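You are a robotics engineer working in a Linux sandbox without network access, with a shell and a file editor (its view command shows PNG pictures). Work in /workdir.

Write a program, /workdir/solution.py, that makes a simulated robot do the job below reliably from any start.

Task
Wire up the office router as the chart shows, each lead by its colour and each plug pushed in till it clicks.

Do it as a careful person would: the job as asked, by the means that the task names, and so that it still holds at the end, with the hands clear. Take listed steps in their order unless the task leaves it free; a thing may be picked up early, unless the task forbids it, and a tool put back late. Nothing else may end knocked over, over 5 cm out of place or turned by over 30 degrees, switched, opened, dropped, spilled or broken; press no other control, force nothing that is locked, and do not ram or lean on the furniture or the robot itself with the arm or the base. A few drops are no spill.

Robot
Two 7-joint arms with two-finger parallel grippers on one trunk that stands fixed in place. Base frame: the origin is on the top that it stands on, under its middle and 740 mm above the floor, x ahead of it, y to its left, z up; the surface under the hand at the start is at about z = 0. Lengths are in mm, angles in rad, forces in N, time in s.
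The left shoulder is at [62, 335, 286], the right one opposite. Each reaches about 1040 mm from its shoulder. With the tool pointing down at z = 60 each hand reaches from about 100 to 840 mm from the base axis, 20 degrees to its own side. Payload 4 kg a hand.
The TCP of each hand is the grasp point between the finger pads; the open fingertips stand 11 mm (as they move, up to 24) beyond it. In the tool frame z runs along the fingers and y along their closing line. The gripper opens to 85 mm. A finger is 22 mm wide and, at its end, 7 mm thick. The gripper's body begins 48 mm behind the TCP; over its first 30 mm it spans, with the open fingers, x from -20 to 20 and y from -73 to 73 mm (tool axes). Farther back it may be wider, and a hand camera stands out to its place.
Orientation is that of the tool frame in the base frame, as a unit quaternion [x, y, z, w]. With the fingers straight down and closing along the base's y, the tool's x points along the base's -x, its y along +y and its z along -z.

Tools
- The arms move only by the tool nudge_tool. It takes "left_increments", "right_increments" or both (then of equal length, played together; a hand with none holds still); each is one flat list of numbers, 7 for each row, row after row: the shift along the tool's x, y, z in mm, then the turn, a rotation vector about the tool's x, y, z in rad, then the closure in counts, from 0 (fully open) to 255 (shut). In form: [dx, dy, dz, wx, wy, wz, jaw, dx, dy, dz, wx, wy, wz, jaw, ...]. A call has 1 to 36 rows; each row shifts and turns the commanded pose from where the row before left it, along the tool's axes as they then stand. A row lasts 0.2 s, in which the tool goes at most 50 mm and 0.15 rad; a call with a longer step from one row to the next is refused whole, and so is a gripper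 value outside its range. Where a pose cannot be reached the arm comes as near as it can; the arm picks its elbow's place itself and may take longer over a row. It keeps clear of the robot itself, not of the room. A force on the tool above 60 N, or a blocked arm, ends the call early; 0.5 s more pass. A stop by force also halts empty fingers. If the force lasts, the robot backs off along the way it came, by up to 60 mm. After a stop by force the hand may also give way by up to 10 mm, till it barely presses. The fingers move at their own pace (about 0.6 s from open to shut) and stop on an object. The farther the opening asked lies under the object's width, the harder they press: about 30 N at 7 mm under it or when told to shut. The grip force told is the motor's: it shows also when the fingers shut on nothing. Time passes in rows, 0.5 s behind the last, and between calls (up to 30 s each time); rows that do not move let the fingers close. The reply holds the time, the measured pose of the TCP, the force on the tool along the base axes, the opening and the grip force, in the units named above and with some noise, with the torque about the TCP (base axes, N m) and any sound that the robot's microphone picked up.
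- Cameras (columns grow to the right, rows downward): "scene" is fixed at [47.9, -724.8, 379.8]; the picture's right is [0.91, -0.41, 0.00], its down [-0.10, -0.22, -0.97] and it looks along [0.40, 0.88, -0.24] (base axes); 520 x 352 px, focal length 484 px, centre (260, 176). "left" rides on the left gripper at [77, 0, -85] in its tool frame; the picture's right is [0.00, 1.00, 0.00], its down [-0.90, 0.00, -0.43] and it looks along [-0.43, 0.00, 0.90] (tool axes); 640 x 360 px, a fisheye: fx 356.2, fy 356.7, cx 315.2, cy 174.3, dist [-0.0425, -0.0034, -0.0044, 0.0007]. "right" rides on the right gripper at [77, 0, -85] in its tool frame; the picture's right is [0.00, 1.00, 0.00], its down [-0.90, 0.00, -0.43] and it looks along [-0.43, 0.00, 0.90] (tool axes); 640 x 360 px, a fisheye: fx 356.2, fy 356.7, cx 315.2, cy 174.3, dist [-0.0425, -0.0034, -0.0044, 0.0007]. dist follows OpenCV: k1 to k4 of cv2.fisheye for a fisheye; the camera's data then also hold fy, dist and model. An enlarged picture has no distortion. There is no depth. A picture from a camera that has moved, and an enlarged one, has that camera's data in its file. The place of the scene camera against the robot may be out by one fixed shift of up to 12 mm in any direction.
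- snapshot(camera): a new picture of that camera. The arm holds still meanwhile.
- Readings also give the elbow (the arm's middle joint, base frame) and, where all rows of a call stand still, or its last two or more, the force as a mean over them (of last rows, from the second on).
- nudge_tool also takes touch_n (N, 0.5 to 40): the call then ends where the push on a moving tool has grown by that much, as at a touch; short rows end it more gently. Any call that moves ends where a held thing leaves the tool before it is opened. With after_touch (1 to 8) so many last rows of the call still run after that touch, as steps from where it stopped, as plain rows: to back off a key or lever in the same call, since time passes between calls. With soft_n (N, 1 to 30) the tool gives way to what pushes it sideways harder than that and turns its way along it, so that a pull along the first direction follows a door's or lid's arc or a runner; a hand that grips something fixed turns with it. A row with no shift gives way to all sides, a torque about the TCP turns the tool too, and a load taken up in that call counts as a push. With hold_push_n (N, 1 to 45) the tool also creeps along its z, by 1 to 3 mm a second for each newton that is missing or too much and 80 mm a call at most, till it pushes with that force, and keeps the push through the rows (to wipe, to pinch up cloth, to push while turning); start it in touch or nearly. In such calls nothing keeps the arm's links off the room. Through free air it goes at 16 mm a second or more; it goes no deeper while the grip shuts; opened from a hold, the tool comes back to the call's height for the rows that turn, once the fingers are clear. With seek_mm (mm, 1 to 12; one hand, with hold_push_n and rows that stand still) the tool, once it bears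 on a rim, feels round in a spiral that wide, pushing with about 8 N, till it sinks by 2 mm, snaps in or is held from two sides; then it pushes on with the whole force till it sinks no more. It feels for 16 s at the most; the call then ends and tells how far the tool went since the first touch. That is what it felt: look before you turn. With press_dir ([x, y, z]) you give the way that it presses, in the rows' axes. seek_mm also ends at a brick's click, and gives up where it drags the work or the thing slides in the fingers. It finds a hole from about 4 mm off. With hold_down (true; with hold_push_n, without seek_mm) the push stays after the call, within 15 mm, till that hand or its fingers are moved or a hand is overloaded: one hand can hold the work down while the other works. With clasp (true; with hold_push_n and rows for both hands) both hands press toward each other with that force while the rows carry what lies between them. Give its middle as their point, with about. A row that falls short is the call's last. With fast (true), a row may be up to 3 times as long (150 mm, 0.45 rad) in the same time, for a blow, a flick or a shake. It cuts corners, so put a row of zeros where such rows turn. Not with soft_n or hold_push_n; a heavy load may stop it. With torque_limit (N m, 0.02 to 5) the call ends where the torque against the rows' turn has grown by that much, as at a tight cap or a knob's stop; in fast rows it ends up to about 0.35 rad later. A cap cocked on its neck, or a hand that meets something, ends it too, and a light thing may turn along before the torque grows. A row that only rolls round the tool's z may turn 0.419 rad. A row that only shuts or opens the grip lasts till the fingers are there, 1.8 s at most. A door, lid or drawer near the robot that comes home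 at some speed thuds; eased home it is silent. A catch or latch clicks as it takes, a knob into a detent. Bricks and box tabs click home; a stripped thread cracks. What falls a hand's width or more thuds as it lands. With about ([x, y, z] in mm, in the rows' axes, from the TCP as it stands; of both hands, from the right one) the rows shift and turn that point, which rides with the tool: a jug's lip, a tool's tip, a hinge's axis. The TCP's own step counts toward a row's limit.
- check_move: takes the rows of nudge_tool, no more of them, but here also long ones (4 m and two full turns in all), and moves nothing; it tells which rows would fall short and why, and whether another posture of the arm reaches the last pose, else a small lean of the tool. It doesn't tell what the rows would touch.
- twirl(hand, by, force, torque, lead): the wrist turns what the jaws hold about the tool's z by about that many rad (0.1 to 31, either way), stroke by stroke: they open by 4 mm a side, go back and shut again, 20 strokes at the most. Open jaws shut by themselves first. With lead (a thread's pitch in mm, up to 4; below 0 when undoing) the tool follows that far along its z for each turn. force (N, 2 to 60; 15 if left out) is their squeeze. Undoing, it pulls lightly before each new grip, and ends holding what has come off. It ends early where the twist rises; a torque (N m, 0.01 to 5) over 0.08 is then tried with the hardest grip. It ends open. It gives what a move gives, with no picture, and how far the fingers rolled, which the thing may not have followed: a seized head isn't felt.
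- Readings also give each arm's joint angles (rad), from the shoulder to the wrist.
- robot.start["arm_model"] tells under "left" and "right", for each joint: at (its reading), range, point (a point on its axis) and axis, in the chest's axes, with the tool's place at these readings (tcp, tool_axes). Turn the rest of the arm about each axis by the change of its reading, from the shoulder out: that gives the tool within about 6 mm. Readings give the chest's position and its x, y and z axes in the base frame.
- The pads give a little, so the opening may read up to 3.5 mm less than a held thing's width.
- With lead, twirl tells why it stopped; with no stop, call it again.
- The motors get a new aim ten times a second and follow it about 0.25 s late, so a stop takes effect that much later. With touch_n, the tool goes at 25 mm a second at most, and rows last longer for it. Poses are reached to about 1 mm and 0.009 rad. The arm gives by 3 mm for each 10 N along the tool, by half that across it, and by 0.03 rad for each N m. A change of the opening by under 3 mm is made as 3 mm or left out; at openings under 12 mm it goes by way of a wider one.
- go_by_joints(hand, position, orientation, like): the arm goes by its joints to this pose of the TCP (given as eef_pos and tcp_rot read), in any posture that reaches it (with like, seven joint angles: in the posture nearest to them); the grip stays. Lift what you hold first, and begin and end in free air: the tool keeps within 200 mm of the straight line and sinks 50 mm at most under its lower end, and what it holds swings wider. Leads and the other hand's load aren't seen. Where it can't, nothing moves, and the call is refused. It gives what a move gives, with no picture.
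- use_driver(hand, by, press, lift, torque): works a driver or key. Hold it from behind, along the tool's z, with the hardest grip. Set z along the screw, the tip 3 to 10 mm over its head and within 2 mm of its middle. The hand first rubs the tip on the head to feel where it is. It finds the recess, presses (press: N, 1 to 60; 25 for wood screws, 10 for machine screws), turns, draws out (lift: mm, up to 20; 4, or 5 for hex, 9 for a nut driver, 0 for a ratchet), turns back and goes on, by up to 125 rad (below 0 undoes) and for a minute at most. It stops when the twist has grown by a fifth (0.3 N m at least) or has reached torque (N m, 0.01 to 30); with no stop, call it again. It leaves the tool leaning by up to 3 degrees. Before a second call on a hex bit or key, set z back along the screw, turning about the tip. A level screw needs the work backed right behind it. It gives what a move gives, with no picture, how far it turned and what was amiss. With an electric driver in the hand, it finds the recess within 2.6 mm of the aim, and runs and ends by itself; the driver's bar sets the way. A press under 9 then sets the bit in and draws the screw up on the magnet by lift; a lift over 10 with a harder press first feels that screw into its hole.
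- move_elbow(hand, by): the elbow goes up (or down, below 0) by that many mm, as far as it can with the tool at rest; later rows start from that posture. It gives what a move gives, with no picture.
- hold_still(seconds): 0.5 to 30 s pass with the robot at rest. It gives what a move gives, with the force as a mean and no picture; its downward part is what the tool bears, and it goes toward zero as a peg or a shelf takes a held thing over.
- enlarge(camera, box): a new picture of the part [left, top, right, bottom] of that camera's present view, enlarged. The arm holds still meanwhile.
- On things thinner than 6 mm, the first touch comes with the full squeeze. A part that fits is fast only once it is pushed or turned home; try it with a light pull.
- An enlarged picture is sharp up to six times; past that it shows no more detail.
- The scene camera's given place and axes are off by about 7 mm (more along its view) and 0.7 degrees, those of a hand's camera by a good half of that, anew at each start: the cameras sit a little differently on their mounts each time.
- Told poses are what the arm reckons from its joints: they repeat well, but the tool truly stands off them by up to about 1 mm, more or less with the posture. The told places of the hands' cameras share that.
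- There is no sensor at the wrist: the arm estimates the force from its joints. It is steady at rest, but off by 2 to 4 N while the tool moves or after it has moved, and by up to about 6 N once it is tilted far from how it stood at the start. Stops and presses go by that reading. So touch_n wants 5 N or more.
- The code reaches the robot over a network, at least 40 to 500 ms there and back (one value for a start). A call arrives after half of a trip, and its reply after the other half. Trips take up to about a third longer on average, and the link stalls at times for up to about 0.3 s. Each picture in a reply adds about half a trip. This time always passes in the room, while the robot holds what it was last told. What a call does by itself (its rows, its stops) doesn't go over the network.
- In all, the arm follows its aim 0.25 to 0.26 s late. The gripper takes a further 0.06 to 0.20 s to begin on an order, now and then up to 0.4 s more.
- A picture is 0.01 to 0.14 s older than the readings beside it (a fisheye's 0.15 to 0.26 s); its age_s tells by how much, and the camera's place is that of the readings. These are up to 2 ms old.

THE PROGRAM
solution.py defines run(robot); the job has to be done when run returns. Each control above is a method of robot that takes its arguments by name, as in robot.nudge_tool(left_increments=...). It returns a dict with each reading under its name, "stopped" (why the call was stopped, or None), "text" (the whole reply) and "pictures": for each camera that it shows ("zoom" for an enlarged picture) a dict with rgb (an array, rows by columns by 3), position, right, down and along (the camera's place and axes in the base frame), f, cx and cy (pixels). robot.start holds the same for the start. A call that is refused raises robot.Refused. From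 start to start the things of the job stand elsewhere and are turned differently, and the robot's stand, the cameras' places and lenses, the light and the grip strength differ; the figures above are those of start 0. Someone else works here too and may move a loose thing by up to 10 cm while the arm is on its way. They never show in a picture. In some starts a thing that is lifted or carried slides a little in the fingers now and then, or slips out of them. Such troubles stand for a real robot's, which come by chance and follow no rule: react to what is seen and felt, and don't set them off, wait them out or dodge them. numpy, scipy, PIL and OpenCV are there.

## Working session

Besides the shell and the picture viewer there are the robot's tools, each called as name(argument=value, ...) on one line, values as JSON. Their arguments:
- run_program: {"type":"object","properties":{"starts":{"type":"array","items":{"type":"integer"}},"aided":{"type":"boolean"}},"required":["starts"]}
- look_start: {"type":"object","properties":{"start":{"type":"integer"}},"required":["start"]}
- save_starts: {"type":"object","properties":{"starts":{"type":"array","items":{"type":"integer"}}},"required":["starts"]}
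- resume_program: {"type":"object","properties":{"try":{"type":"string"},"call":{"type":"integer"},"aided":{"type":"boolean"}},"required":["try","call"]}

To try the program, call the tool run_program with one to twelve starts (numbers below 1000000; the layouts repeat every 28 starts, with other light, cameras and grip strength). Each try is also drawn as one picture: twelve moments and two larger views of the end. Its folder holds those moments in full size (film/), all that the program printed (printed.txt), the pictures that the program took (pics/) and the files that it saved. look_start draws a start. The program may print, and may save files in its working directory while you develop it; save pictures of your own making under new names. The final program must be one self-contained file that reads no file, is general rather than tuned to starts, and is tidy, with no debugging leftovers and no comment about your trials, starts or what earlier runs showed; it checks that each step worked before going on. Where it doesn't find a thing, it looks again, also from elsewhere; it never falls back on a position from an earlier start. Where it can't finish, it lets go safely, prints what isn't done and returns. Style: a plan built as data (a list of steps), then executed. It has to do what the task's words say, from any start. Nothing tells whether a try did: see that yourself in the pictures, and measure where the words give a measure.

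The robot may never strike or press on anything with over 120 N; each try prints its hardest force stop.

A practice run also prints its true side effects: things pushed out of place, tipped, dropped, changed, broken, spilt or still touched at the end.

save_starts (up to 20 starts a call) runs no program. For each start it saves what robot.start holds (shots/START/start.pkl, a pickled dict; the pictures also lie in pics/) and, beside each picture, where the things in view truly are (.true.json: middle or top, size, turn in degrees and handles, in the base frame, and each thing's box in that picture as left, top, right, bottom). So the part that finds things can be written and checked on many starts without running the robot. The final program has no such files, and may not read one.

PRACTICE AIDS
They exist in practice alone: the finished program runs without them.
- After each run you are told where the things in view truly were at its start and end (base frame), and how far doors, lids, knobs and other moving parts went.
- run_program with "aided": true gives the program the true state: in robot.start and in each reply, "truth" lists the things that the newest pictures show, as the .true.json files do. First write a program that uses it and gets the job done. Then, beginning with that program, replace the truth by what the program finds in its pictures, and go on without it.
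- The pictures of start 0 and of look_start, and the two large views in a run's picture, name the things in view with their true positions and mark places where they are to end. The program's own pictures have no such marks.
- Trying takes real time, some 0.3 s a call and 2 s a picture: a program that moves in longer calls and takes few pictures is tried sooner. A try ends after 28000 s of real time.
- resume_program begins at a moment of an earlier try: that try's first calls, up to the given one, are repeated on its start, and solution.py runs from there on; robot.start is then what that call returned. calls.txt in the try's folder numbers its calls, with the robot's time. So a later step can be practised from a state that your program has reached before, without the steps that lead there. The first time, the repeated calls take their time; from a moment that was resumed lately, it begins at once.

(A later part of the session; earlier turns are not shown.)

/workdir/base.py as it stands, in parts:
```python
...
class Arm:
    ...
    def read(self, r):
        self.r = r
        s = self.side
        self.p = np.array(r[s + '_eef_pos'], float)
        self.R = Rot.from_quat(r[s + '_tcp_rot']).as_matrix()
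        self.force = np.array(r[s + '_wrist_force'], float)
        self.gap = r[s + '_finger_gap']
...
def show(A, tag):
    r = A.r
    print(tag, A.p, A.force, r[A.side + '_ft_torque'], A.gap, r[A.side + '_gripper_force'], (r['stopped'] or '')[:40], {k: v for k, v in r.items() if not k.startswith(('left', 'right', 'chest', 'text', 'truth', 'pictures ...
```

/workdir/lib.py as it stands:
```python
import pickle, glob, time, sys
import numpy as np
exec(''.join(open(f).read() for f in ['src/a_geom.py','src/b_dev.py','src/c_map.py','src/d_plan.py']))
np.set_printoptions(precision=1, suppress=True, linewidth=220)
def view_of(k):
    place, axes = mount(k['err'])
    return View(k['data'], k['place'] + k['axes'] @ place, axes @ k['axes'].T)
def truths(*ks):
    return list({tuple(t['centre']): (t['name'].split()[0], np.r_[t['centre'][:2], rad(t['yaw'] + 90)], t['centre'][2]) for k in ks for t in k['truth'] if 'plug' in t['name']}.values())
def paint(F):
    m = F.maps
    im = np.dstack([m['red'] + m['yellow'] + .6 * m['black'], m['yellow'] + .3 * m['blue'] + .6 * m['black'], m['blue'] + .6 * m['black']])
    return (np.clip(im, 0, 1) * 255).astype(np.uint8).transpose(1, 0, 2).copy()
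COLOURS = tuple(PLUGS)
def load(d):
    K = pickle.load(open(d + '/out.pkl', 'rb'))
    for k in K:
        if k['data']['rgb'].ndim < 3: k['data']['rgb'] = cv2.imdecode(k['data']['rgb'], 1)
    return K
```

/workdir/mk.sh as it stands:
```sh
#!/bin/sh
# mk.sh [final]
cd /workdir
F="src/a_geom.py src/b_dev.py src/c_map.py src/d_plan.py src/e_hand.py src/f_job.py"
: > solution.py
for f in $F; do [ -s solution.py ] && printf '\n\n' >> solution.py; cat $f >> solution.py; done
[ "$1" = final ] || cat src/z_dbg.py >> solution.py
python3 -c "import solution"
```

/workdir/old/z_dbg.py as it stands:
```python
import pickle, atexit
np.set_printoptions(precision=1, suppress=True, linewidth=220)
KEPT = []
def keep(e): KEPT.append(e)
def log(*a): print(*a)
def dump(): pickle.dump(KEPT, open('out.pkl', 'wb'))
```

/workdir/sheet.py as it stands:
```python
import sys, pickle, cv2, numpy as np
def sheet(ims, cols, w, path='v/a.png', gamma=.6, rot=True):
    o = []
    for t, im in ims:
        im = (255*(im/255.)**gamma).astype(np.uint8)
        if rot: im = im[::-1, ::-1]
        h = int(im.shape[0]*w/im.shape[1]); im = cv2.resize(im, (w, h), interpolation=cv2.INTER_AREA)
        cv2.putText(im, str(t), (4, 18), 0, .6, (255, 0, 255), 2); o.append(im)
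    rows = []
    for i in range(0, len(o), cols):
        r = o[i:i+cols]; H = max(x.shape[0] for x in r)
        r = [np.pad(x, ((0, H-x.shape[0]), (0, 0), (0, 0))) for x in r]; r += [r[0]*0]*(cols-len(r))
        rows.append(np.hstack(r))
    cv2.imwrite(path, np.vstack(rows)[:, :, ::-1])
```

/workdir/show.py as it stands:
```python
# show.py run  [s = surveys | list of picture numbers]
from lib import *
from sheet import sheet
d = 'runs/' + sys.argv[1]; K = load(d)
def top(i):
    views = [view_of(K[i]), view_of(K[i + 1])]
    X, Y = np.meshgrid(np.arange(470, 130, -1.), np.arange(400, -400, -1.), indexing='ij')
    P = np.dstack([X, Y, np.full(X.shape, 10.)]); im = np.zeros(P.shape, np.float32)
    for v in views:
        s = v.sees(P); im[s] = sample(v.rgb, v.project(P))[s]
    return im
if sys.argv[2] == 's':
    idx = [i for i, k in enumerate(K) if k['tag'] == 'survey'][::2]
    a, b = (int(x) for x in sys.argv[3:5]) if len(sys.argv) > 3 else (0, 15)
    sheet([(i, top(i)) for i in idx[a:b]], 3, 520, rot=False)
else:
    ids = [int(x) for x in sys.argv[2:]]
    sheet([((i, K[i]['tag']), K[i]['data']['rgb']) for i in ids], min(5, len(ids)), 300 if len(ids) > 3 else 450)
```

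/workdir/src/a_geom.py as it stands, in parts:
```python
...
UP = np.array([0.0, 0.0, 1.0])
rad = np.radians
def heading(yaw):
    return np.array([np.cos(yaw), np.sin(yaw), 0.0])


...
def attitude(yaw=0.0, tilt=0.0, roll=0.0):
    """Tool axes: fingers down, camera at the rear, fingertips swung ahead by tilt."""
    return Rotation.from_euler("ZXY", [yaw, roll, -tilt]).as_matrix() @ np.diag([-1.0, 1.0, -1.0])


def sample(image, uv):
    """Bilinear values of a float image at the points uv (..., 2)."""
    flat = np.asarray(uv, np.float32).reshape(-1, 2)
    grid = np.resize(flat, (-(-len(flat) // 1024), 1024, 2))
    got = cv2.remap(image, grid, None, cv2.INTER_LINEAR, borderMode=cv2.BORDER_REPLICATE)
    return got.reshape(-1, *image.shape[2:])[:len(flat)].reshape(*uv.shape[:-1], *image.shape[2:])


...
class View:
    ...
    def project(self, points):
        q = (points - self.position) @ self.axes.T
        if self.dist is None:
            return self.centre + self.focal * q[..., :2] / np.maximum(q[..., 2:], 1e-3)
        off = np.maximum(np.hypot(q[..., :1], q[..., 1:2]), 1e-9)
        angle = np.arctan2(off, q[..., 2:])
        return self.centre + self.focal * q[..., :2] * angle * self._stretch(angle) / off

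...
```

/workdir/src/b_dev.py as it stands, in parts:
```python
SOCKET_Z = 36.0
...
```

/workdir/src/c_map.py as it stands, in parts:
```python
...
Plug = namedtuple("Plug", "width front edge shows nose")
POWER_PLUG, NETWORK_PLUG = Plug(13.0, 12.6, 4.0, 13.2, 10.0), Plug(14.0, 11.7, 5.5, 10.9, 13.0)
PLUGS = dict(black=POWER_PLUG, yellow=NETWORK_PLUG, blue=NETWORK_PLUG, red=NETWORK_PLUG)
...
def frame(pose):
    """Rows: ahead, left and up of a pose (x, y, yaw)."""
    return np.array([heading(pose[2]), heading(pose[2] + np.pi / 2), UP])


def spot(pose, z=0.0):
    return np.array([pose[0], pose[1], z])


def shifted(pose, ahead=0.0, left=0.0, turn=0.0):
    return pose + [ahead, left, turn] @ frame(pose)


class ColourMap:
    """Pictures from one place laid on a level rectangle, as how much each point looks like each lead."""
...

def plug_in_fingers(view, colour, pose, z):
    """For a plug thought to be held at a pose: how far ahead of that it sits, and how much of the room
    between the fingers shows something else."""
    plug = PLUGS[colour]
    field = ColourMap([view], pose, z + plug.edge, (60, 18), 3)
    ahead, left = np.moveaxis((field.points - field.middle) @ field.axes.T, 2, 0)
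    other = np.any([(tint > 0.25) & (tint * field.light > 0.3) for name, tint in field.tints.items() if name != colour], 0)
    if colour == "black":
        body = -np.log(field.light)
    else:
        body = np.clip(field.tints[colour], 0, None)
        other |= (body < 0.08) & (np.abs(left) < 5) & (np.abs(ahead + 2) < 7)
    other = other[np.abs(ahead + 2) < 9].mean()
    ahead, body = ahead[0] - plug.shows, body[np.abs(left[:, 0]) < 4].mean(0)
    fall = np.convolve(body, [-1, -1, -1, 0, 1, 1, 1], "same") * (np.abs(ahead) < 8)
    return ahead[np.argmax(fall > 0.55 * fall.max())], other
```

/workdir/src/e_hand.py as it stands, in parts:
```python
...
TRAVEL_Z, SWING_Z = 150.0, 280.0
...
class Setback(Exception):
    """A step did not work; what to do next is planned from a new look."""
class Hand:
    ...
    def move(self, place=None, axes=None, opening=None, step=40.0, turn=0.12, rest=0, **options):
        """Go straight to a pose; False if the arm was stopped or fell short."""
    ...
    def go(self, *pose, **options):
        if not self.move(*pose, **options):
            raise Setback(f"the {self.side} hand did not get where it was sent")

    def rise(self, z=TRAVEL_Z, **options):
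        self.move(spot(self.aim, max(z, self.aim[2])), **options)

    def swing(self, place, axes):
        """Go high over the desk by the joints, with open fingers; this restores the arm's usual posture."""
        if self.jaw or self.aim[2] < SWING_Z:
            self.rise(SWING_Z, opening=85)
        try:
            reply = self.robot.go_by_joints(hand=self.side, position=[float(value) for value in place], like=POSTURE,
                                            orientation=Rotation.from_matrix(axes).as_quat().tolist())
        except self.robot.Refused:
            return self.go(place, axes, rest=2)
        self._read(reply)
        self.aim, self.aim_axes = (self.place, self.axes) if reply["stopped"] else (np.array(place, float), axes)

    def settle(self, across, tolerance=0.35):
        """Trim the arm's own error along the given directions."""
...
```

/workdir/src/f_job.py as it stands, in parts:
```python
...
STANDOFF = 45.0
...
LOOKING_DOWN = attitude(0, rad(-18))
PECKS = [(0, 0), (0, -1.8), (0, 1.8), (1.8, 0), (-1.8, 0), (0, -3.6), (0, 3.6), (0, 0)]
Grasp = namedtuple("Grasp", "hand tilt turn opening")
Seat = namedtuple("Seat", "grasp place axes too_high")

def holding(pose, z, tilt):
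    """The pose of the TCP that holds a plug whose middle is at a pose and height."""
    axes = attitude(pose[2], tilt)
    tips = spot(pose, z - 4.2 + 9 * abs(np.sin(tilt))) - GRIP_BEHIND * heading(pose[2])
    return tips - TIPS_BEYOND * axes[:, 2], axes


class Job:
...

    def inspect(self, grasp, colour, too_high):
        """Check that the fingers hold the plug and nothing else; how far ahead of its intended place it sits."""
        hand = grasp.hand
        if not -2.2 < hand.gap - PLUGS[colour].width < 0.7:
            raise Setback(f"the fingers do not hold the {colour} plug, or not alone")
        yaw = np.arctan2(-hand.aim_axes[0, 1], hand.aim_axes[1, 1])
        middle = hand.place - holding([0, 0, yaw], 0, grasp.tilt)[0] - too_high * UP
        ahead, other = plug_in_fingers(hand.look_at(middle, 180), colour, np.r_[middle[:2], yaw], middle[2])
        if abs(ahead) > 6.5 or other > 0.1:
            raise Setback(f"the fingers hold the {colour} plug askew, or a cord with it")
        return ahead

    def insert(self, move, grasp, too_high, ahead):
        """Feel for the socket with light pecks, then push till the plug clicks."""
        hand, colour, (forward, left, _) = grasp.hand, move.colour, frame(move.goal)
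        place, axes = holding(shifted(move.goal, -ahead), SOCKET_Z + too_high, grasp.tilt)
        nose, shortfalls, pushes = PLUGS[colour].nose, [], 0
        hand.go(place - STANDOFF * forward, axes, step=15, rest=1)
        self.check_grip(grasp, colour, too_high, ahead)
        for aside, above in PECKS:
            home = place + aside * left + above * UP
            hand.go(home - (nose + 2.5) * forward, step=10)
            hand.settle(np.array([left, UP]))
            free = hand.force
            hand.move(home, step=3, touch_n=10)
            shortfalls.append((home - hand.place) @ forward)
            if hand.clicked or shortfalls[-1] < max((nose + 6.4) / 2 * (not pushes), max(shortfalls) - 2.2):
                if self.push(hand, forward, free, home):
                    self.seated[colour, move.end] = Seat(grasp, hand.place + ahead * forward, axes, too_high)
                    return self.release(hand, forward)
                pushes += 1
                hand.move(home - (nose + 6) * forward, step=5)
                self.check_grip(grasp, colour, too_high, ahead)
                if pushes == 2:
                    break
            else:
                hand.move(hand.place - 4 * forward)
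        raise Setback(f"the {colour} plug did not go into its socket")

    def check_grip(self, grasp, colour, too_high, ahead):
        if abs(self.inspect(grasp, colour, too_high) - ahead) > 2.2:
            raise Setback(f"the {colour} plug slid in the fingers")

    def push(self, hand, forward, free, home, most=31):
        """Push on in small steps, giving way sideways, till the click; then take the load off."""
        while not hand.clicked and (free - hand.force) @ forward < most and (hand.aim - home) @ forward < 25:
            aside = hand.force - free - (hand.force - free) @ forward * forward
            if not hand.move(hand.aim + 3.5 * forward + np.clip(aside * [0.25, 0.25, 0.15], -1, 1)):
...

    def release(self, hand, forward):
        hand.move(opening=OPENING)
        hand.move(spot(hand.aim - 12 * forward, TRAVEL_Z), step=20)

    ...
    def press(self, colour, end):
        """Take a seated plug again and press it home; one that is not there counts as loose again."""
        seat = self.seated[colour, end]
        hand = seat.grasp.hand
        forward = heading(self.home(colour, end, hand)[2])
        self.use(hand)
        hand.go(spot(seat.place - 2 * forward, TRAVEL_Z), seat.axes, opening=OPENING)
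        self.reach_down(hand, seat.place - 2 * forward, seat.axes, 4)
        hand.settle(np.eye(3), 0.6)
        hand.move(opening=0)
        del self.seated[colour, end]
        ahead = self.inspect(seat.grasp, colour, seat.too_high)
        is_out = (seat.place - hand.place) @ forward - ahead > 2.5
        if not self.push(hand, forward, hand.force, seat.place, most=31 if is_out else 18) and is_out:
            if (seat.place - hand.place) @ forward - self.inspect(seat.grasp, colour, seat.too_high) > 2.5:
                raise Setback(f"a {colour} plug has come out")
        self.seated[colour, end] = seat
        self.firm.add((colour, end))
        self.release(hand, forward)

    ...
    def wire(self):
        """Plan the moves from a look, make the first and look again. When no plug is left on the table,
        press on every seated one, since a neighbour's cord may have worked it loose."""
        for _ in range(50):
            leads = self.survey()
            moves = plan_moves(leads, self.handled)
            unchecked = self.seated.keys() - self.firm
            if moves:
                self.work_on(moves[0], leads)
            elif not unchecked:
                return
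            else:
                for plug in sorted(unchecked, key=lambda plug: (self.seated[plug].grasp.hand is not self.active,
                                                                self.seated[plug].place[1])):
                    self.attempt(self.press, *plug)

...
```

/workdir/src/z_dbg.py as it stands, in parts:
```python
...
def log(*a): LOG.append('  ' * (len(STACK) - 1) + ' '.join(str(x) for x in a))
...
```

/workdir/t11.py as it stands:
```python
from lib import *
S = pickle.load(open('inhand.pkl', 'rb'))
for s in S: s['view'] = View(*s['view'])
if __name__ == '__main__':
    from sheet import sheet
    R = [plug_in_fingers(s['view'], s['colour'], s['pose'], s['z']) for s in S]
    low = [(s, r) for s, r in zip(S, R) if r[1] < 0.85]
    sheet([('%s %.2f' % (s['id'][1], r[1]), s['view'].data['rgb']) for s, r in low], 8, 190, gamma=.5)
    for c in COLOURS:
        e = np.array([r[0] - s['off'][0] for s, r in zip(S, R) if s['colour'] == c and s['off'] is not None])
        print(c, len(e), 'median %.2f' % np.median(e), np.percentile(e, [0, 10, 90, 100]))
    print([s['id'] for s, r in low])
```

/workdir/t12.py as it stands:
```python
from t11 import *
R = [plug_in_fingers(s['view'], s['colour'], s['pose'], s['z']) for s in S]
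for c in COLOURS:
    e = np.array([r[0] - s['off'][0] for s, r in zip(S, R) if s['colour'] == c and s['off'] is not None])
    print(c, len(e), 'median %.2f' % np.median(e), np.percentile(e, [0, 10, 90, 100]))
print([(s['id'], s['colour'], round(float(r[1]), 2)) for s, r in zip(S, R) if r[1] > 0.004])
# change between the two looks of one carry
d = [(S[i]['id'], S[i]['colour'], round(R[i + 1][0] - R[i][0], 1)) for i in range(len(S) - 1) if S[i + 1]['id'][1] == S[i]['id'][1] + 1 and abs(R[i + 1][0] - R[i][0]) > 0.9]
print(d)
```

```bash
cd /workdir; python3 brief.py -a 013_start21 | cut -c1-200; python3 brief.py -a 013_start5 | head -22 | cut -c1-200; python3 brief.py 013_start15 | grep tug; python3 - <<'EOF'
from lib import *
from sheet import sheet
import re
ims = []
for d in ('013_start21', '013_start5', '013_start15'):
    K = load('runs/' + d); L = open('runs/' + d + '/log.txt').read().split('\n'); n = 0; inpress = False
    for i, l in enumerate(L):
        if re.match(r'\s{0,2}>(press|carry|tug)', l): inpress = 'press' in l
        if inpress and '>inspect' in l and n < 8:
            j = int(L[i + 1].split()[1]); n += 1
            ims.append((L[i + 3].strip()[17:28], K[j]['data']['rgb']))
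sheet(ims, 8, 190, gamma=.5)
EOF
```

```text
== runs/013_start21
15 carries 16 presses
carry [(black0 [377. 110.8 -2.2]->[432.1 242.5] SEAT 0.00), (right t0 r0)] #35 i(0.13,0.00) i(-0.53,0.00) t snap REACH
carry [(yellow0 [247. 135.3 31.1]->[433. 196.5] SEAT 0.01), (right t0 r0)] #61 i(0.43,0.00) i(0.43,0.00) snap
tug [(red1 [284.2 -45.7 -10.5]->[240. -37.4] stage 0.29), (right t0 r0)] #89
carry [(black1 [375.5 -27.3 -46.2]->[382.1 127.6] stage 0.00), (right t0 r0)] #104 i(0.13,0.00)
carry [(red0 [385.2 48.4 -12.9]->[382.8 -8.4] stage 0.02), (right t0 r0)] #122 i(1.43,0.00)
carry [(red1 [313.8 -55.5 -25.8]->[ 432.8 -289.7] SEAT 0.00), (right t13 r0)] #140 i(0.43,0.00) i(0.77,0.00) t snap
carry [(blue0 [ 368.8 -108.9 13.9]->[ 382.6 -145.4] stage 0.00), (right t0 r0)] #166 i(0.43,0.00)
carry [(red0 [414.3 4.7 20.6]->[382.7 -88.4] stage 0.00), (right t13 r0)] #184 i(-0.57,0.00)
tug [(black1 [365.2 55. 29.3]->[325.9 33. ] stage 0.00), (right t0 r0)] #202 t
carry [(black1 [403.6 68.5 31.5]->[432. 87.6] SEAT 0.00), (right t13 r0)] #217 i(0.47,0.00) i(-7.87,0.00) !! the fingers hold the black plug askew, or a cord with it
carry [(black1 [387.4 89.2 -1.8]->[432. 87.6] SEAT 0.00), (right t0 r0)] #237 i(-1.20,0.00) i(-1.53,0.00) t t t t t snap
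carry [(yellow1 [294.9 -89.4 -91.3]->[432.8 44.6] SEAT 0.47), (right t0 r0)] #284 i(1.77,0.00) i(1.77,0.00) t snap
carry [(red0 [391.3 -63.8 28.5]->[432.7 -48.4] SEAT 0.00), (right t0 r0)] #315 i(0.77,0.00) i(0.43,0.00) t t t snap
carry [(blue0 [ 382.3 -144.5 -1.4]->[432.8 -5.4] SEAT 0.29), (right t0 r0)] #346 i(-0.23,0.00) i(-0.23,0.00) t snap
carry [(blue1 [ 399. -215.7 -1.2]->[ 432.6 -169.8] SEAT 0.31), (right t13 r0)] #375 i(0.43,0.00) i(0.43,0.00) snap
press [red, 1] #398 i(3.77,0.00)
press [blue, 1] #411 i(0.77,0.00)
press [red, 0] #424 i(7.43,0.00) !! the fingers hold the red plug askew, or a cord with it
press [blue, 0] #435 i(-0.57,0.00) i(3.77,0.00)
press [yellow, 1] #452 i(6.77,0.00) !! the fingers hold the yellow plug askew, or a cord with it
press [black, 1] #464 i(-1.53,0.00) i(4.13,0.00)
press [yellow, 0] #485 i(1.10,0.00)
press [black, 0] #502 i(-0.20,0.00) REACH
carry [(red0 [386.3 -46.6 12.3]->[432.7 -48.4] SEAT 2.31), (right t0 r0)] #521 i(-0.23,0.00) i(-0.23,0.00) t snap
carry [(yellow1 [385.1 46.2 0.6]->[432.8 44.6] SEAT 0.18), (right t0 r0)] #550 i(-0.23,0.00) i(-0.23,0.00) t snap
press [red, 1] #574 i(3.77,0.00)
press [blue, 1] #586 i(2.43,0.00)
press [red, 0] #598 i(0.77,0.00)
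press [blue, 0] #613 i(-0.23,0.00)
press [yellow, 1] #627 i(1.43,0.00)
press [black, 1] #642 i(-0.87,0.00) i(3.47,0.00)
press [yellow, 0] #663 i(2.43,0.00)
press [black, 0] #677 i(0.47,0.00)
== runs/013_start5
36 carries 96 presses
carry [(black0 [373.9 108.9 -10.6]->[432.2 242.1] SEAT 0.01), (right t0 r0)] #35 i(-0.20,0.00) i(-0.20,0.00) snap REACH
carry [(yellow1 [413.4 62.4 34.5]->[382.4 124.6] stage 0.00), (right t13 r0)] #63 i(0.10,0.02)
tug [(black1 [293.9 34. -51.9]->[266.2 69.4] stage 1.06), (right t0 r0)] #81
carry [(black1 [305.9 22. -49.6]->[381.2 -12.4] stage 0.00), (right t0 r0)] #96 i(0.47,0.00)
carry [(yellow1 [386.4 125.3 35. ]->[432.2 44.5] SEAT 0.00), (right t0 r0)] #114 i(-0.57,0.00) i(-0.90,0.01) t snap
carry [(black1 [378.7 -14.6 -44.9]->[431.4 87.5] SEAT 0.03), (right t0 r0)] #143 i(-1.20,0.00) i(-1.20,0.00) t t t i(-1.53,0.00) t i(-1.53,0.00) !! the black plug did not go into its socket
carry [(black1 [386.9 90.8 1.9]->[431.4 87.5] SEAT 0.10), (right t0 r0)] #201 i(-0.87,0.00) i(-0.87,0.00) t snap
carry [(red0 [349. -51.6 -32. ]->[432. -48.5] SEAT 0.00), (right t0 r0)] #226 i(0.43,0.00) i(0.43,0.00) snap
tug [(blue0 [ 293.1 -101.6 -9.6]->[248.8 -94.1] stage 0.36), (right t0 r0)] #249
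carry [(blue0 [ 318.3 -102.9 -10.8]->[432.1 -5.5] SEAT 0.37), (right t0 r0)] #264 i(0.43,0.00) i(0.43,0.00) snap
carry [(red1 [ 304.3 -158.2 -44.7]->[ 434.1 -291.5] SEAT 0.01), (right t13 r0)] #288 i(0.43,0.00) i(0.43,0.00) t snap
carry [(yellow0 [294.7 244.2 62.1]->[433. 196.1] SEAT 1.65), (right t0 r0)] #316 i(0.77,0.00) i(0.77,0.00) snap
carry [(blue1 [ 375.7 -241.7 -41.9]->[ 434.1 -170.5] SEAT 1.43), (right t13 r0)] #345 i(0.10,0.00) i(0.10,0.00) t snap
press [red, 1] #373 i(3.10,0.00)
press [blue, 1] #387 i(2.43,0.00)
press [red, 0] #401 i(7.43,0.00) !! the fingers hold the red plug askew, or a cord with it
press [blue, 0] #415 i(1.10,0.00)
press [yellow, 1] #431 i(0.77,0.00)
press [black, 1] #445 i(-1.87,0.00) i(-1.53,0.00) !! a black plug has come out
press [yellow, 0] #468 i(2.43,0.00)
tug [(black1 [293.1 -20.8 20.8]->[251. -36.8] stage 0.00), (right t0 r0)] #71
tug [(red1 [ 310.7 -168.7 -0.1]->[ 265.7 -168.6] stage 0.00), (right t0 r0)] #237Exception ignored on flushing sys.stdout:
BrokenPipeError: [Errno 32] Broken pipe
```

View /workdir/v/a.png

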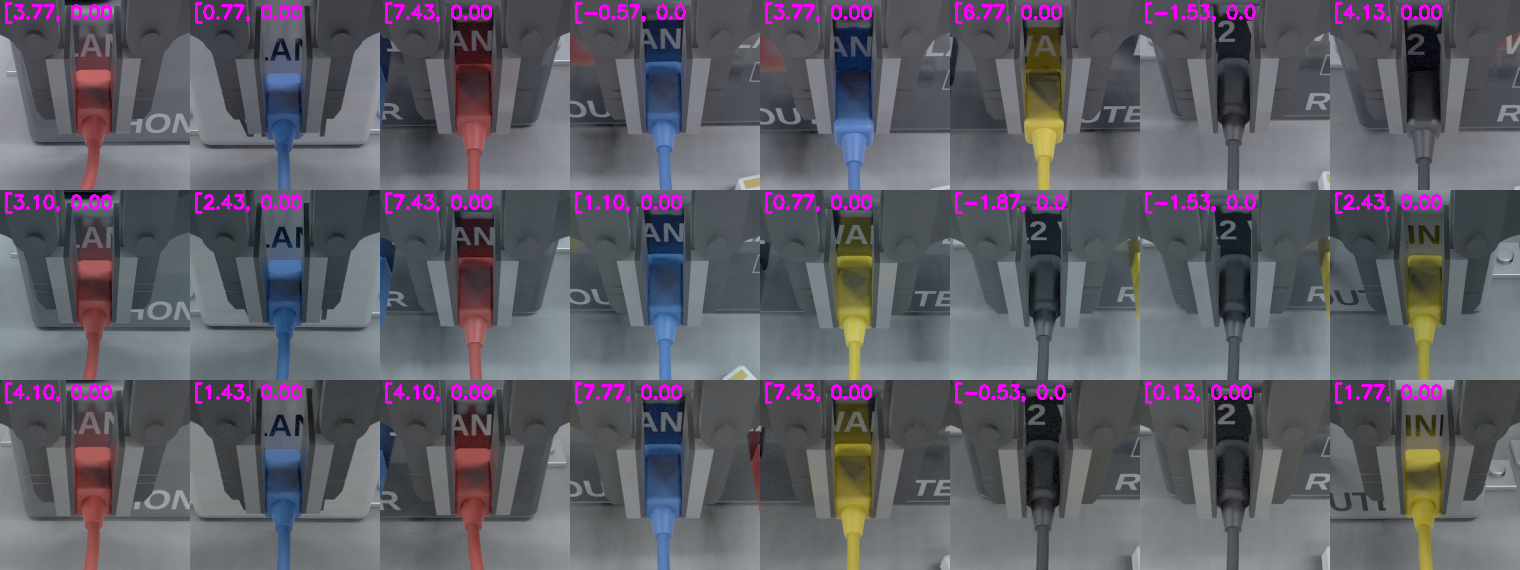

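```bash
cd /workdir && cat > pecks.py <<'EOF'
import re, glob, sys, numpy as np
from collections import defaultdict
def vec(l, k=0): return np.array([float(x) for x in re.findall(r'\[([^\]]*)\]', l)[k].split()])
snapf, rows = defaultdict(list), defaultdict(list)
for pat in sys.argv[1:]:
  for d in sorted(glob.glob('runs/' + pat)):
    L = open(d + '/log.txt').read().split('\n')
    for i, l in enumerate(L):
        if l.startswith('  >insert'):
            name = re.search(r'Move\((\w+)', l)[1]; j = i + 1; B = []
            while j < len(L) and L[j].startswith('    '): B.append(L[j].strip()); j += 1
            C = [b for b in B if b.startswith('#')]
            s = [k for k, c in enumerate(C) if 'snap' in c]
            if not s: continue
            k = s[0]; end = vec(C[k + 1]); P = [b for b in B if b.startswith('>push')][-1]
            free, home = vec(P[P.index('], ') + 3:]), vec(P[P.index('], ') + 3:], 1)
            snapf[name].append(round(free[0] - vec(C[k - 1], 1)[0]))
            n = [m for m, b in enumerate(B) if b == P][-1]
            last = vec(B[n - 1])
            others = [np.round((vec(c) - end), 1).tolist() for c in B[:n - 1] if 'as was asked' in c]
            rows[name[:-1] == 'black'].append((end[0] - last[0], home[0] - end[0], *(home - end)[1:]))
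            if others: print(d[5:], name, 'est-true %.1f' % (home[0] - end[0]), others, np.round(last - end, 1))
for n in sorted(snapf): print(n, sorted(snapf[n]))
for k, r in rows.items(): print('black' if k else 'net', len(r), 'entered short / est-true x,y,z\n', np.round(np.percentile(r, [0, 10, 50, 90, 100], axis=0).T, 1))
EOF
python3 pecks.py '011_*' '012_*' '013_*'; grep -h 'out of reach' runs/013_*/log.txt | sed 's/^ *//; s/F \[.*g [0-9.]*//' | cut -c1-230 | head -4
```

```text
011_start0 black0 est-true -1.1 [[-9.3, -1.1, -1.4]] [-9.   0.1  0.3]
012_start3 red1 est-true 0.9 [[-11.6, -0.6, -0.2]] [-5.2 -0.3  0. ]
013_start15 black0 est-true 2.1 [[-6.8, 0.1, 0.2], [-9.2, 0.7, -2.5]] [-5.3 -0.1  0.2]
013_start15 red1 est-true -0.2 [[-11.6, -0.5, 0.4], [-13.0, -0.5, -2.2]] [-5.4 -0.1  0.8]
013_start15 black1 est-true 1.8 [[-7.5, -0.3, -0.2], [-9.4, 1.1, -3.9]] [-4.9 -0.2  0.3]
013_start15 black1 est-true 1.8 [[-7.2, -0.2, 0.1], [-9.4, 0.7, -3.0]] [-5.  -0.1  0.2]
013_start15 black0 est-true 1.4 [[-7.3, 0.1, 0.3], [-7.6, 0.1, -0.2]] [-6.1  0.2  0.2]
013_start21 black1 est-true 2.9 [[-7.2, 0.3, 0.1], [-9.0, 0.3, -1.6], [-7.0, 0.1, 0.2], [-8.9, 2.4, -1.3]] [-5.7  0.  -0.1]
013_start21 red0 est-true -0.3 [[-11.1, -0.4, -0.1], [-12.1, 0.2, -1.4]] [-5.6 -0.3 -0.1]
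black0 [12, 12, 13, 13, 13, 13, 13, 14, 14, 15, 15, 15, 16, 17]
black1 [10, 10, 11, 11, 11, 11, 12, 12, 12, 13, 13, 13, 13, 13, 13, 14, 14, 14, 15, 15, 15, 15, 15, 15, 16, 16, 16]
blue0 [11, 12, 12, 13, 13, 13, 13, 13, 13, 14, 14, 14, 14, 14, 15, 15, 15, 15, 16, 16, 17, 17, 20]
blue1 [11, 12, 12, 13, 14, 15, 15, 16, 16, 18]
red0 [11, 14, 14, 14, 14, 14, 15, 15, 15, 16, 16, 16, 16, 16, 16, 17, 21]
red1 [13, 14, 14, 15, 15, 16, 16, 16, 17, 17, 19]
yellow0 [12, 13, 14, 14, 15, 15, 15, 16, 17, 18, 20]
yellow1 [12, 13, 14, 14, 14, 14, 14, 15, 15, 15, 16, 16, 17, 18, 21, 29]
black 41 entered short / est-true x,y,z
 [[ 4.7  5.   5.7  7.3  9. ]
 [-1.1 -0.4  1.   1.8  2.9]
 [-1.2 -0.5  0.   0.1  0.4]
 [-0.8 -0.3  0.2  1.   1.7]]
net 88 entered short / est-true x,y,z
 [[ 4.8  5.1  5.5  6.  10.1]
 [-3.5 -0.8 -0.1  0.6  1.2]
 [-0.9 -0.3  0.   0.5  0.8]
 [-1.2 -0.4  0.1  0.7  1.8]]
#56 95s r [416.9 242.5 268.9]    ['right hand out of reach, approached as far as the arm can: row 4 (row 4: joint 4 at its end (1 is at the shoulder); short by 11.0 mm and 0.0 rad)'] J [ 1.   1.2 -0.4  0.   0.4  1.9  2.1]
#516 750s r [415.7 242.9 271. ]    ['right hand out of reach, approached as far as the arm can: row 4 (row 4: joint 4 at its end (1 is at the shoulder); short by 9.0 mm and 0.0 rad)'] J [ 1.   1.1 -0.5  0.1  0.5  1.9  2.1]
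#58 81s r [415.8 243.3 270.7]    ['right hand out of reach, approached as far as the arm can: row 4 (row 4: joint 4 at its end (1 is at the shoulder); short by 10.0 mm and 0.0 rad)'] J [ 1.   1.2 -0.4  0.   0.4  2.   2.1]
```

```bash
cd /workdir && python3 - <<'EOF'
s = open('src/f_job.py').read()
a, b = s.index('    def insert(self'), s.index('    def release(self')
s = s[:a] + '''    def insert(self, move, grasp, too_high, ahead):
        """Set the plug to its socket and push till it clicks; where it meets the rim, try close by."""
        hand, colour, (forward, left, _) = grasp.hand, move.colour, frame(move.goal)
        place, axes = holding(shifted(move.goal, -ahead), SOCKET_Z + too_high, grasp.tilt)
        nose = PLUGS[colour].nose
        hand.go(place - STANDOFF * forward, axes, step=15, rest=1)
        for aside, above in PECKS:
            if abs(self.inspect(grasp, colour, too_high) - ahead) > 2.2:
                raise Setback(f"the {colour} plug slid in the fingers")
            home = place + aside * left + above * UP
            hand.go(home - (nose + 3) * forward, step=10)
            hand.settle(np.array([left, UP]))
            free = hand.force
            hand.move(home, step=3, touch_n=10)
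            if self.push(hand, forward, free, home, nose - 3):
                self.seated[colour, move.end] = Seat(grasp, hand.place + ahead * forward, axes)
                return self.release(hand, forward)
            hand.go(home - 25 * forward, step=8, rest=1)
        raise Setback(f"the {colour} plug did not go into its socket")

    def push(self, hand, forward, free, home, entered, most=30):
        """Push on in small steps, giving way sideways, till the click; then take the load off.
        The full force is used only once the plug is nearer to home than it could be on the rim."""
        while not hand.clicked and (hand.aim - home) @ forward < 25:
            load = hand.force - free
            if -load @ forward > (most if (home - hand.place) @ forward < entered else 17):
                break
            aside = np.clip((load - load @ forward * forward) * [0.25, 0.25, 0.15], -1, 1)
            if not hand.move(hand.aim + 3.5 * forward + aside):
                break
        clicked = hand.clicked
        hand.move(hand.place)
        return clicked

''' + s[b:]
a, b = s.index('        del self.seated[colour, end]'), s.index('        self.firm.add(')
s = s[:a] + '''        if abs(hand.gap - PLUGS[colour].width) > 2.2:
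            del self.seated[colour, end]
            raise Setback(f"a {colour} plug has come out")
        self.push(hand, forward, hand.force, seat.place, np.inf, most=22)
''' + s[b:]
s = s.replace('"grasp place axes too_high"', '"hand place axes"').replace('Seat(grasp, hand.place', 'Seat(hand, hand.place').replace('seat.grasp.hand', 'seat.hand').replace('self.seated[plug].grasp.hand', 'self.seated[plug].hand')
s = s.replace('PECKS = [(0, 0), (0, -1.8), (0, 1.8), (1.8, 0), (-1.8, 0), (0, -3.6), (0, 3.6), (0, 0)]', 'PECKS = [(0, 0), (0, -2), (0, 2), (2, 0), (-2, 0), (0, -4)]')
s = s.replace('for _ in range(50):', 'for _ in range(40):')
open('src/f_job.py', 'w').write(s)
s = open('src/c_map.py').read().replace('4.0, 13.2, 10.0)', '4.0, 12.4, 10.0)')
open('src/c_map.py', 'w').write(s)
s = open('src/e_hand.py').read().replace('self.rise(SWING_Z, opening=85)', 'self.move(spot((self.aim + place) / 2, max(SWING_Z, self.aim[2])), opening=85)')
s = s.replace('''    def rise(self, z=TRAVEL_Z, **options):
        self.move(spot(self.aim, max(z, self.aim[2])), **options)''', '''    def rise(self, **options):
        self.move(spot(self.aim, max(TRAVEL_Z, self.aim[2])), **options)''')
open('src/e_hand.py', 'w').write(s)
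EOF
./mk.sh; python3 - <<'EOF'
import sys; sys.argv = ['x', '013_start21', '0']
exec(open('/workdir/show.py').read())
ims = []
for d in ('013_start21', '013_start5', '013_start15'):
    K = load('runs/' + d); L = open('runs/' + d + '/log.txt').read().split('\n')
    for i, l in enumerate(L):
        if l.startswith('>tug'):
            n = int([x for x in L[:i] if x.strip().startswith('pic')][-1].split()[1])
            ims += [((d[-2:], n - 1), top(n - 1)), (n + 1, top(n + 1))]
sheet(ims, 4, 390, rot=False)
EOF
grep -h -A12 '^>tug' runs/013_start21/log.txt | grep '#' | cut -c1-80 | head -9
```

```text
  #89 146s r [280.1 -44.9 150. ] F [-0.5  2.1  1.5] g 15.9    J [ 0.5  0.4 -0.6 
  #90 148s r [280.3 -44.9  67.9] F [ 1.2  0.3 -0.5] g 15.9    J [ 0.6  0.6 -0.5 
  #91 150s r [280.3 -45.   24.4] F [1.4 0.2 4.9] g 15.5    J [ 0.6  0.7 -0.4  2.
  #92 152s r [280.2 -44.8  24.3] F [1.5 0.3 0.2] g 3.3    J [ 0.6  0.7 -0.4  2.1
  #93 152s r [280.2 -44.8  34.2] F [ 0.1  1.2 -1.1] g 3.3    J [ 0.6  0.6 -0.4  
  #94 155s r [236.6 -36.5  33.9] F [ 1.  -1.5  0.5] g 3.3    J [ 0.8  0.6 -0.3  
    #95 156s r [236.1 -36.5  29.8] F [ 1.5 -1.1  1. ] g 3.3    J [ 0.8  0.6 -0.3
    #96 157s r [236.  -36.6  29.7] F [ 1.5 -1.1  1.1] g 22.6    J [ 0.8  0.6 -0.
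    #97 159s r [236.7 -36.8  65. ] F [ 0.3 -0.5 -1.9] g 22.6    J [ 0.7  0.5 -0.
```

View /workdir/v/a.png

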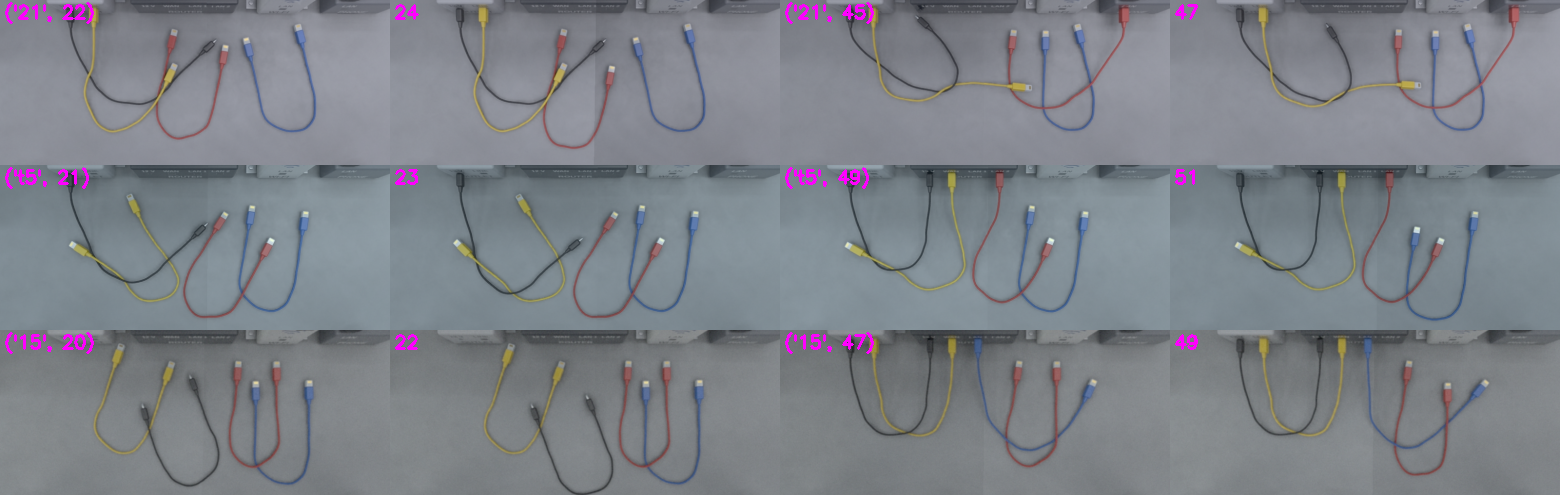

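```bash
cd /workdir && cat > t14.py <<'EOF'
from lib import *
import re
def samples(pats):
    S = []
    for pat in pats:
      for d in sorted(glob.glob('runs/' + pat)):
        K = load(d); L = open(d + '/log.txt').read().split('\n'); inpress = False
        for i, l in enumerate(L):
            if re.match(r'\s{0,2}>(press|carry|tug)', l): inpress = 'press' in l
            m = re.search(r'>inspect \[Grasp\(\w+ t(-?\d+) r-?\d+\), (\w+), (-?[\d.]+)', l)
            if m and 'pic' in L[i + 1] and not inpress:
                n = int(L[i + 1].split()[1]); k = K[n]; colour, tilt, th = m[2], rad(float(m[1])), float(m[3])
                yaw = np.arctan2(-k['axes'][0, 1], k['axes'][1, 1]); ax = attitude(yaw, tilt)
                middle = k['place'] + 24 * ax[:, 2] + 3.5 * heading(yaw) + (4.2 - 9 * abs(np.sin(tilt)) - th) * UP
                T = [t for t in k['truth'] or [] if t['name'].startswith(colour + ' plug')]
                t = min(T, key=lambda t: np.linalg.norm(t['centre'] - middle)) if T else None; v = view_of(k)
                S.append(dict(id=(d[5:], n), view=(v.data, v.position, v.axes), colour=colour, pose=np.r_[middle[:2], yaw], z=middle[2], off=None if t is None else frame([0, 0, yaw]) @ (t['centre'] - middle), tilt=t and t['tilt']))
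    return S
S = pickle.load(open('inhand.pkl', 'rb')); have = {s['id'] for s in S}
pickle.dump(S + [s for s in samples(sys.argv[1:]) if s['id'] not in have], open('inhand.pkl', 'wb'))
EOF
python3 t14.py '013_*'; sed -i 's/> 0.004/> 0.04/; s/round(R\[i + 1\]\[0\] - R\[i\]\[0\], 1)/round(float(R[i + 1][0] - R[i][0]), 1)/' t12.py; python3 t12.py; python3 - <<'EOF'
import os; os.chdir('/workdir')
from t11 import *
from sheet import sheet
B = [s for s in S if s['colour'] == 'black' and s['z'] > 25 and s['pose'][1] < 170]
ims = []
for s in B:
    v = s['view']; F = ColourMap([v], s['pose'], s['z'] + 4, (70, 20), 3)
    im = sample(v.rgb, v.project(F.points)).transpose(1, 0, 2)
    ims.append(('%.0f' % plug_in_fingers(v, 'black', s['pose'], s['z'])[0], np.clip(im * 100 / np.percentile(im, 60), 0, 255)))
sheet(ims[::2][:8] + ims[-10:], 18, 80, gamma=.9)
EOF
```

```text
black 111 median 0.50 [-7.2 -0.6  2.   3.5]
yellow 67 median 0.03 [-5.8 -1.2  1.4  2.7]
blue 71 median -0.07 [-2.3 -0.7  0.9  1.6]
red 71 median 0.07 [-1.7 -0.8  0.8  2. ]
[]
[(('012_start1', 56), 'yellow', -5.0), (('013_start21', 50), 'black', -9.0)]
```

View /workdir/v/a.png

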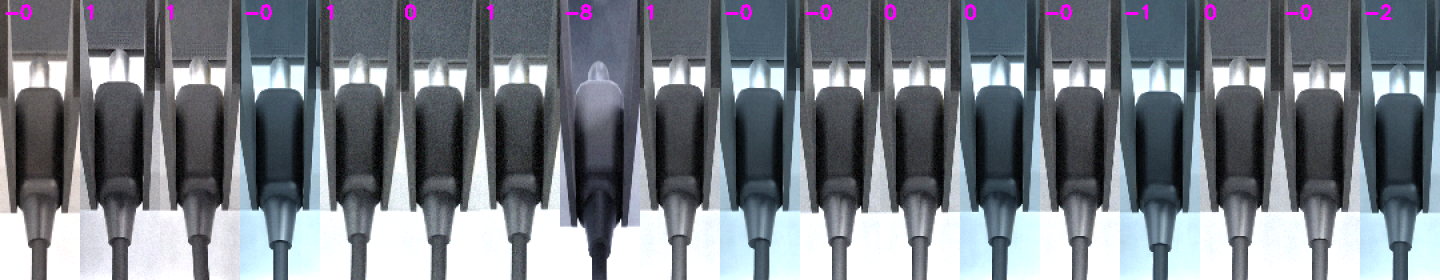

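```bash
cd /workdir && python3 - <<'EOF'
import os; os.chdir('/workdir')
from t11 import *
src = open('src/c_map.py').read(); src = src[src.index('def plug_in_fingers'):].replace('], other\n', '], other, fall.max()\n'); exec(src)
R = [plug_in_fingers(s['view'], s['colour'], s['pose'], s['z']) for s in S]
for c in COLOURS: print(c, np.round(np.sort([r[2] for s, r in zip(S, R) if s['colour'] == c])[:8], 2).tolist(), [round(float(r[2]), 2) for s, r in zip(S, R) if s['id'] == ('013_start21', 51)])
EOF
```

```text
black [0.36, 0.77, 0.9, 0.91, 1.78, 1.85, 1.85, 1.92] [0.36]
yellow [0.7, 0.73, 0.81, 0.85, 0.86, 0.9, 0.92, 0.92] [0.36]
blue [0.92, 0.99, 1.0, 1.01, 1.01, 1.02, 1.03, 1.03] [0.36]
red [0.36, 0.81, 1.0, 1.1, 1.22, 1.24, 1.32, 1.33] [0.36]
```

```bash
cd /workdir && python3 - <<'EOF'
s = open('src/c_map.py').read()
s = s.replace('''how far ahead of that it sits, and how much of the room
    between the fingers shows something else."""''', '''how far ahead of that it sits (None if its edge does not
    show), and how much of the room between the fingers shows something else."""''')
s = s.replace("return ahead[np.argmax(fall > 0.55 * fall.max())], other", "return ahead[np.argmax(fall > 0.55 * fall.max())] if fall.max() > 0.55 else None, other")
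open('src/c_map.py', 'w').write(s)
s = open('src/f_job.py').read()
s = s.replace("def inspect(self, grasp, colour, too_high):", "def inspect(self, grasp, colour, too_high, expected=0.0):")
s = s.replace("        if abs(ahead) > 6.5 or other > 0.1:", "        ahead = expected if ahead is None else ahead\n        if abs(ahead) > 6.5 or other > 0.1:")
s = s.replace("abs(self.inspect(grasp, colour, too_high) - ahead)", "abs(self.inspect(grasp, colour, too_high, ahead) - ahead)")
open('src/f_job.py', 'w').write(s)
s = open('brief.py').read().replace("m = re.findall(r'-?[\\d.]+', s)", "m = re.findall(r'-?[\\d.]+|None', s)")
open('brief.py', 'w').write(s)
EOF
./mk.sh
```

```text
(no output)
```

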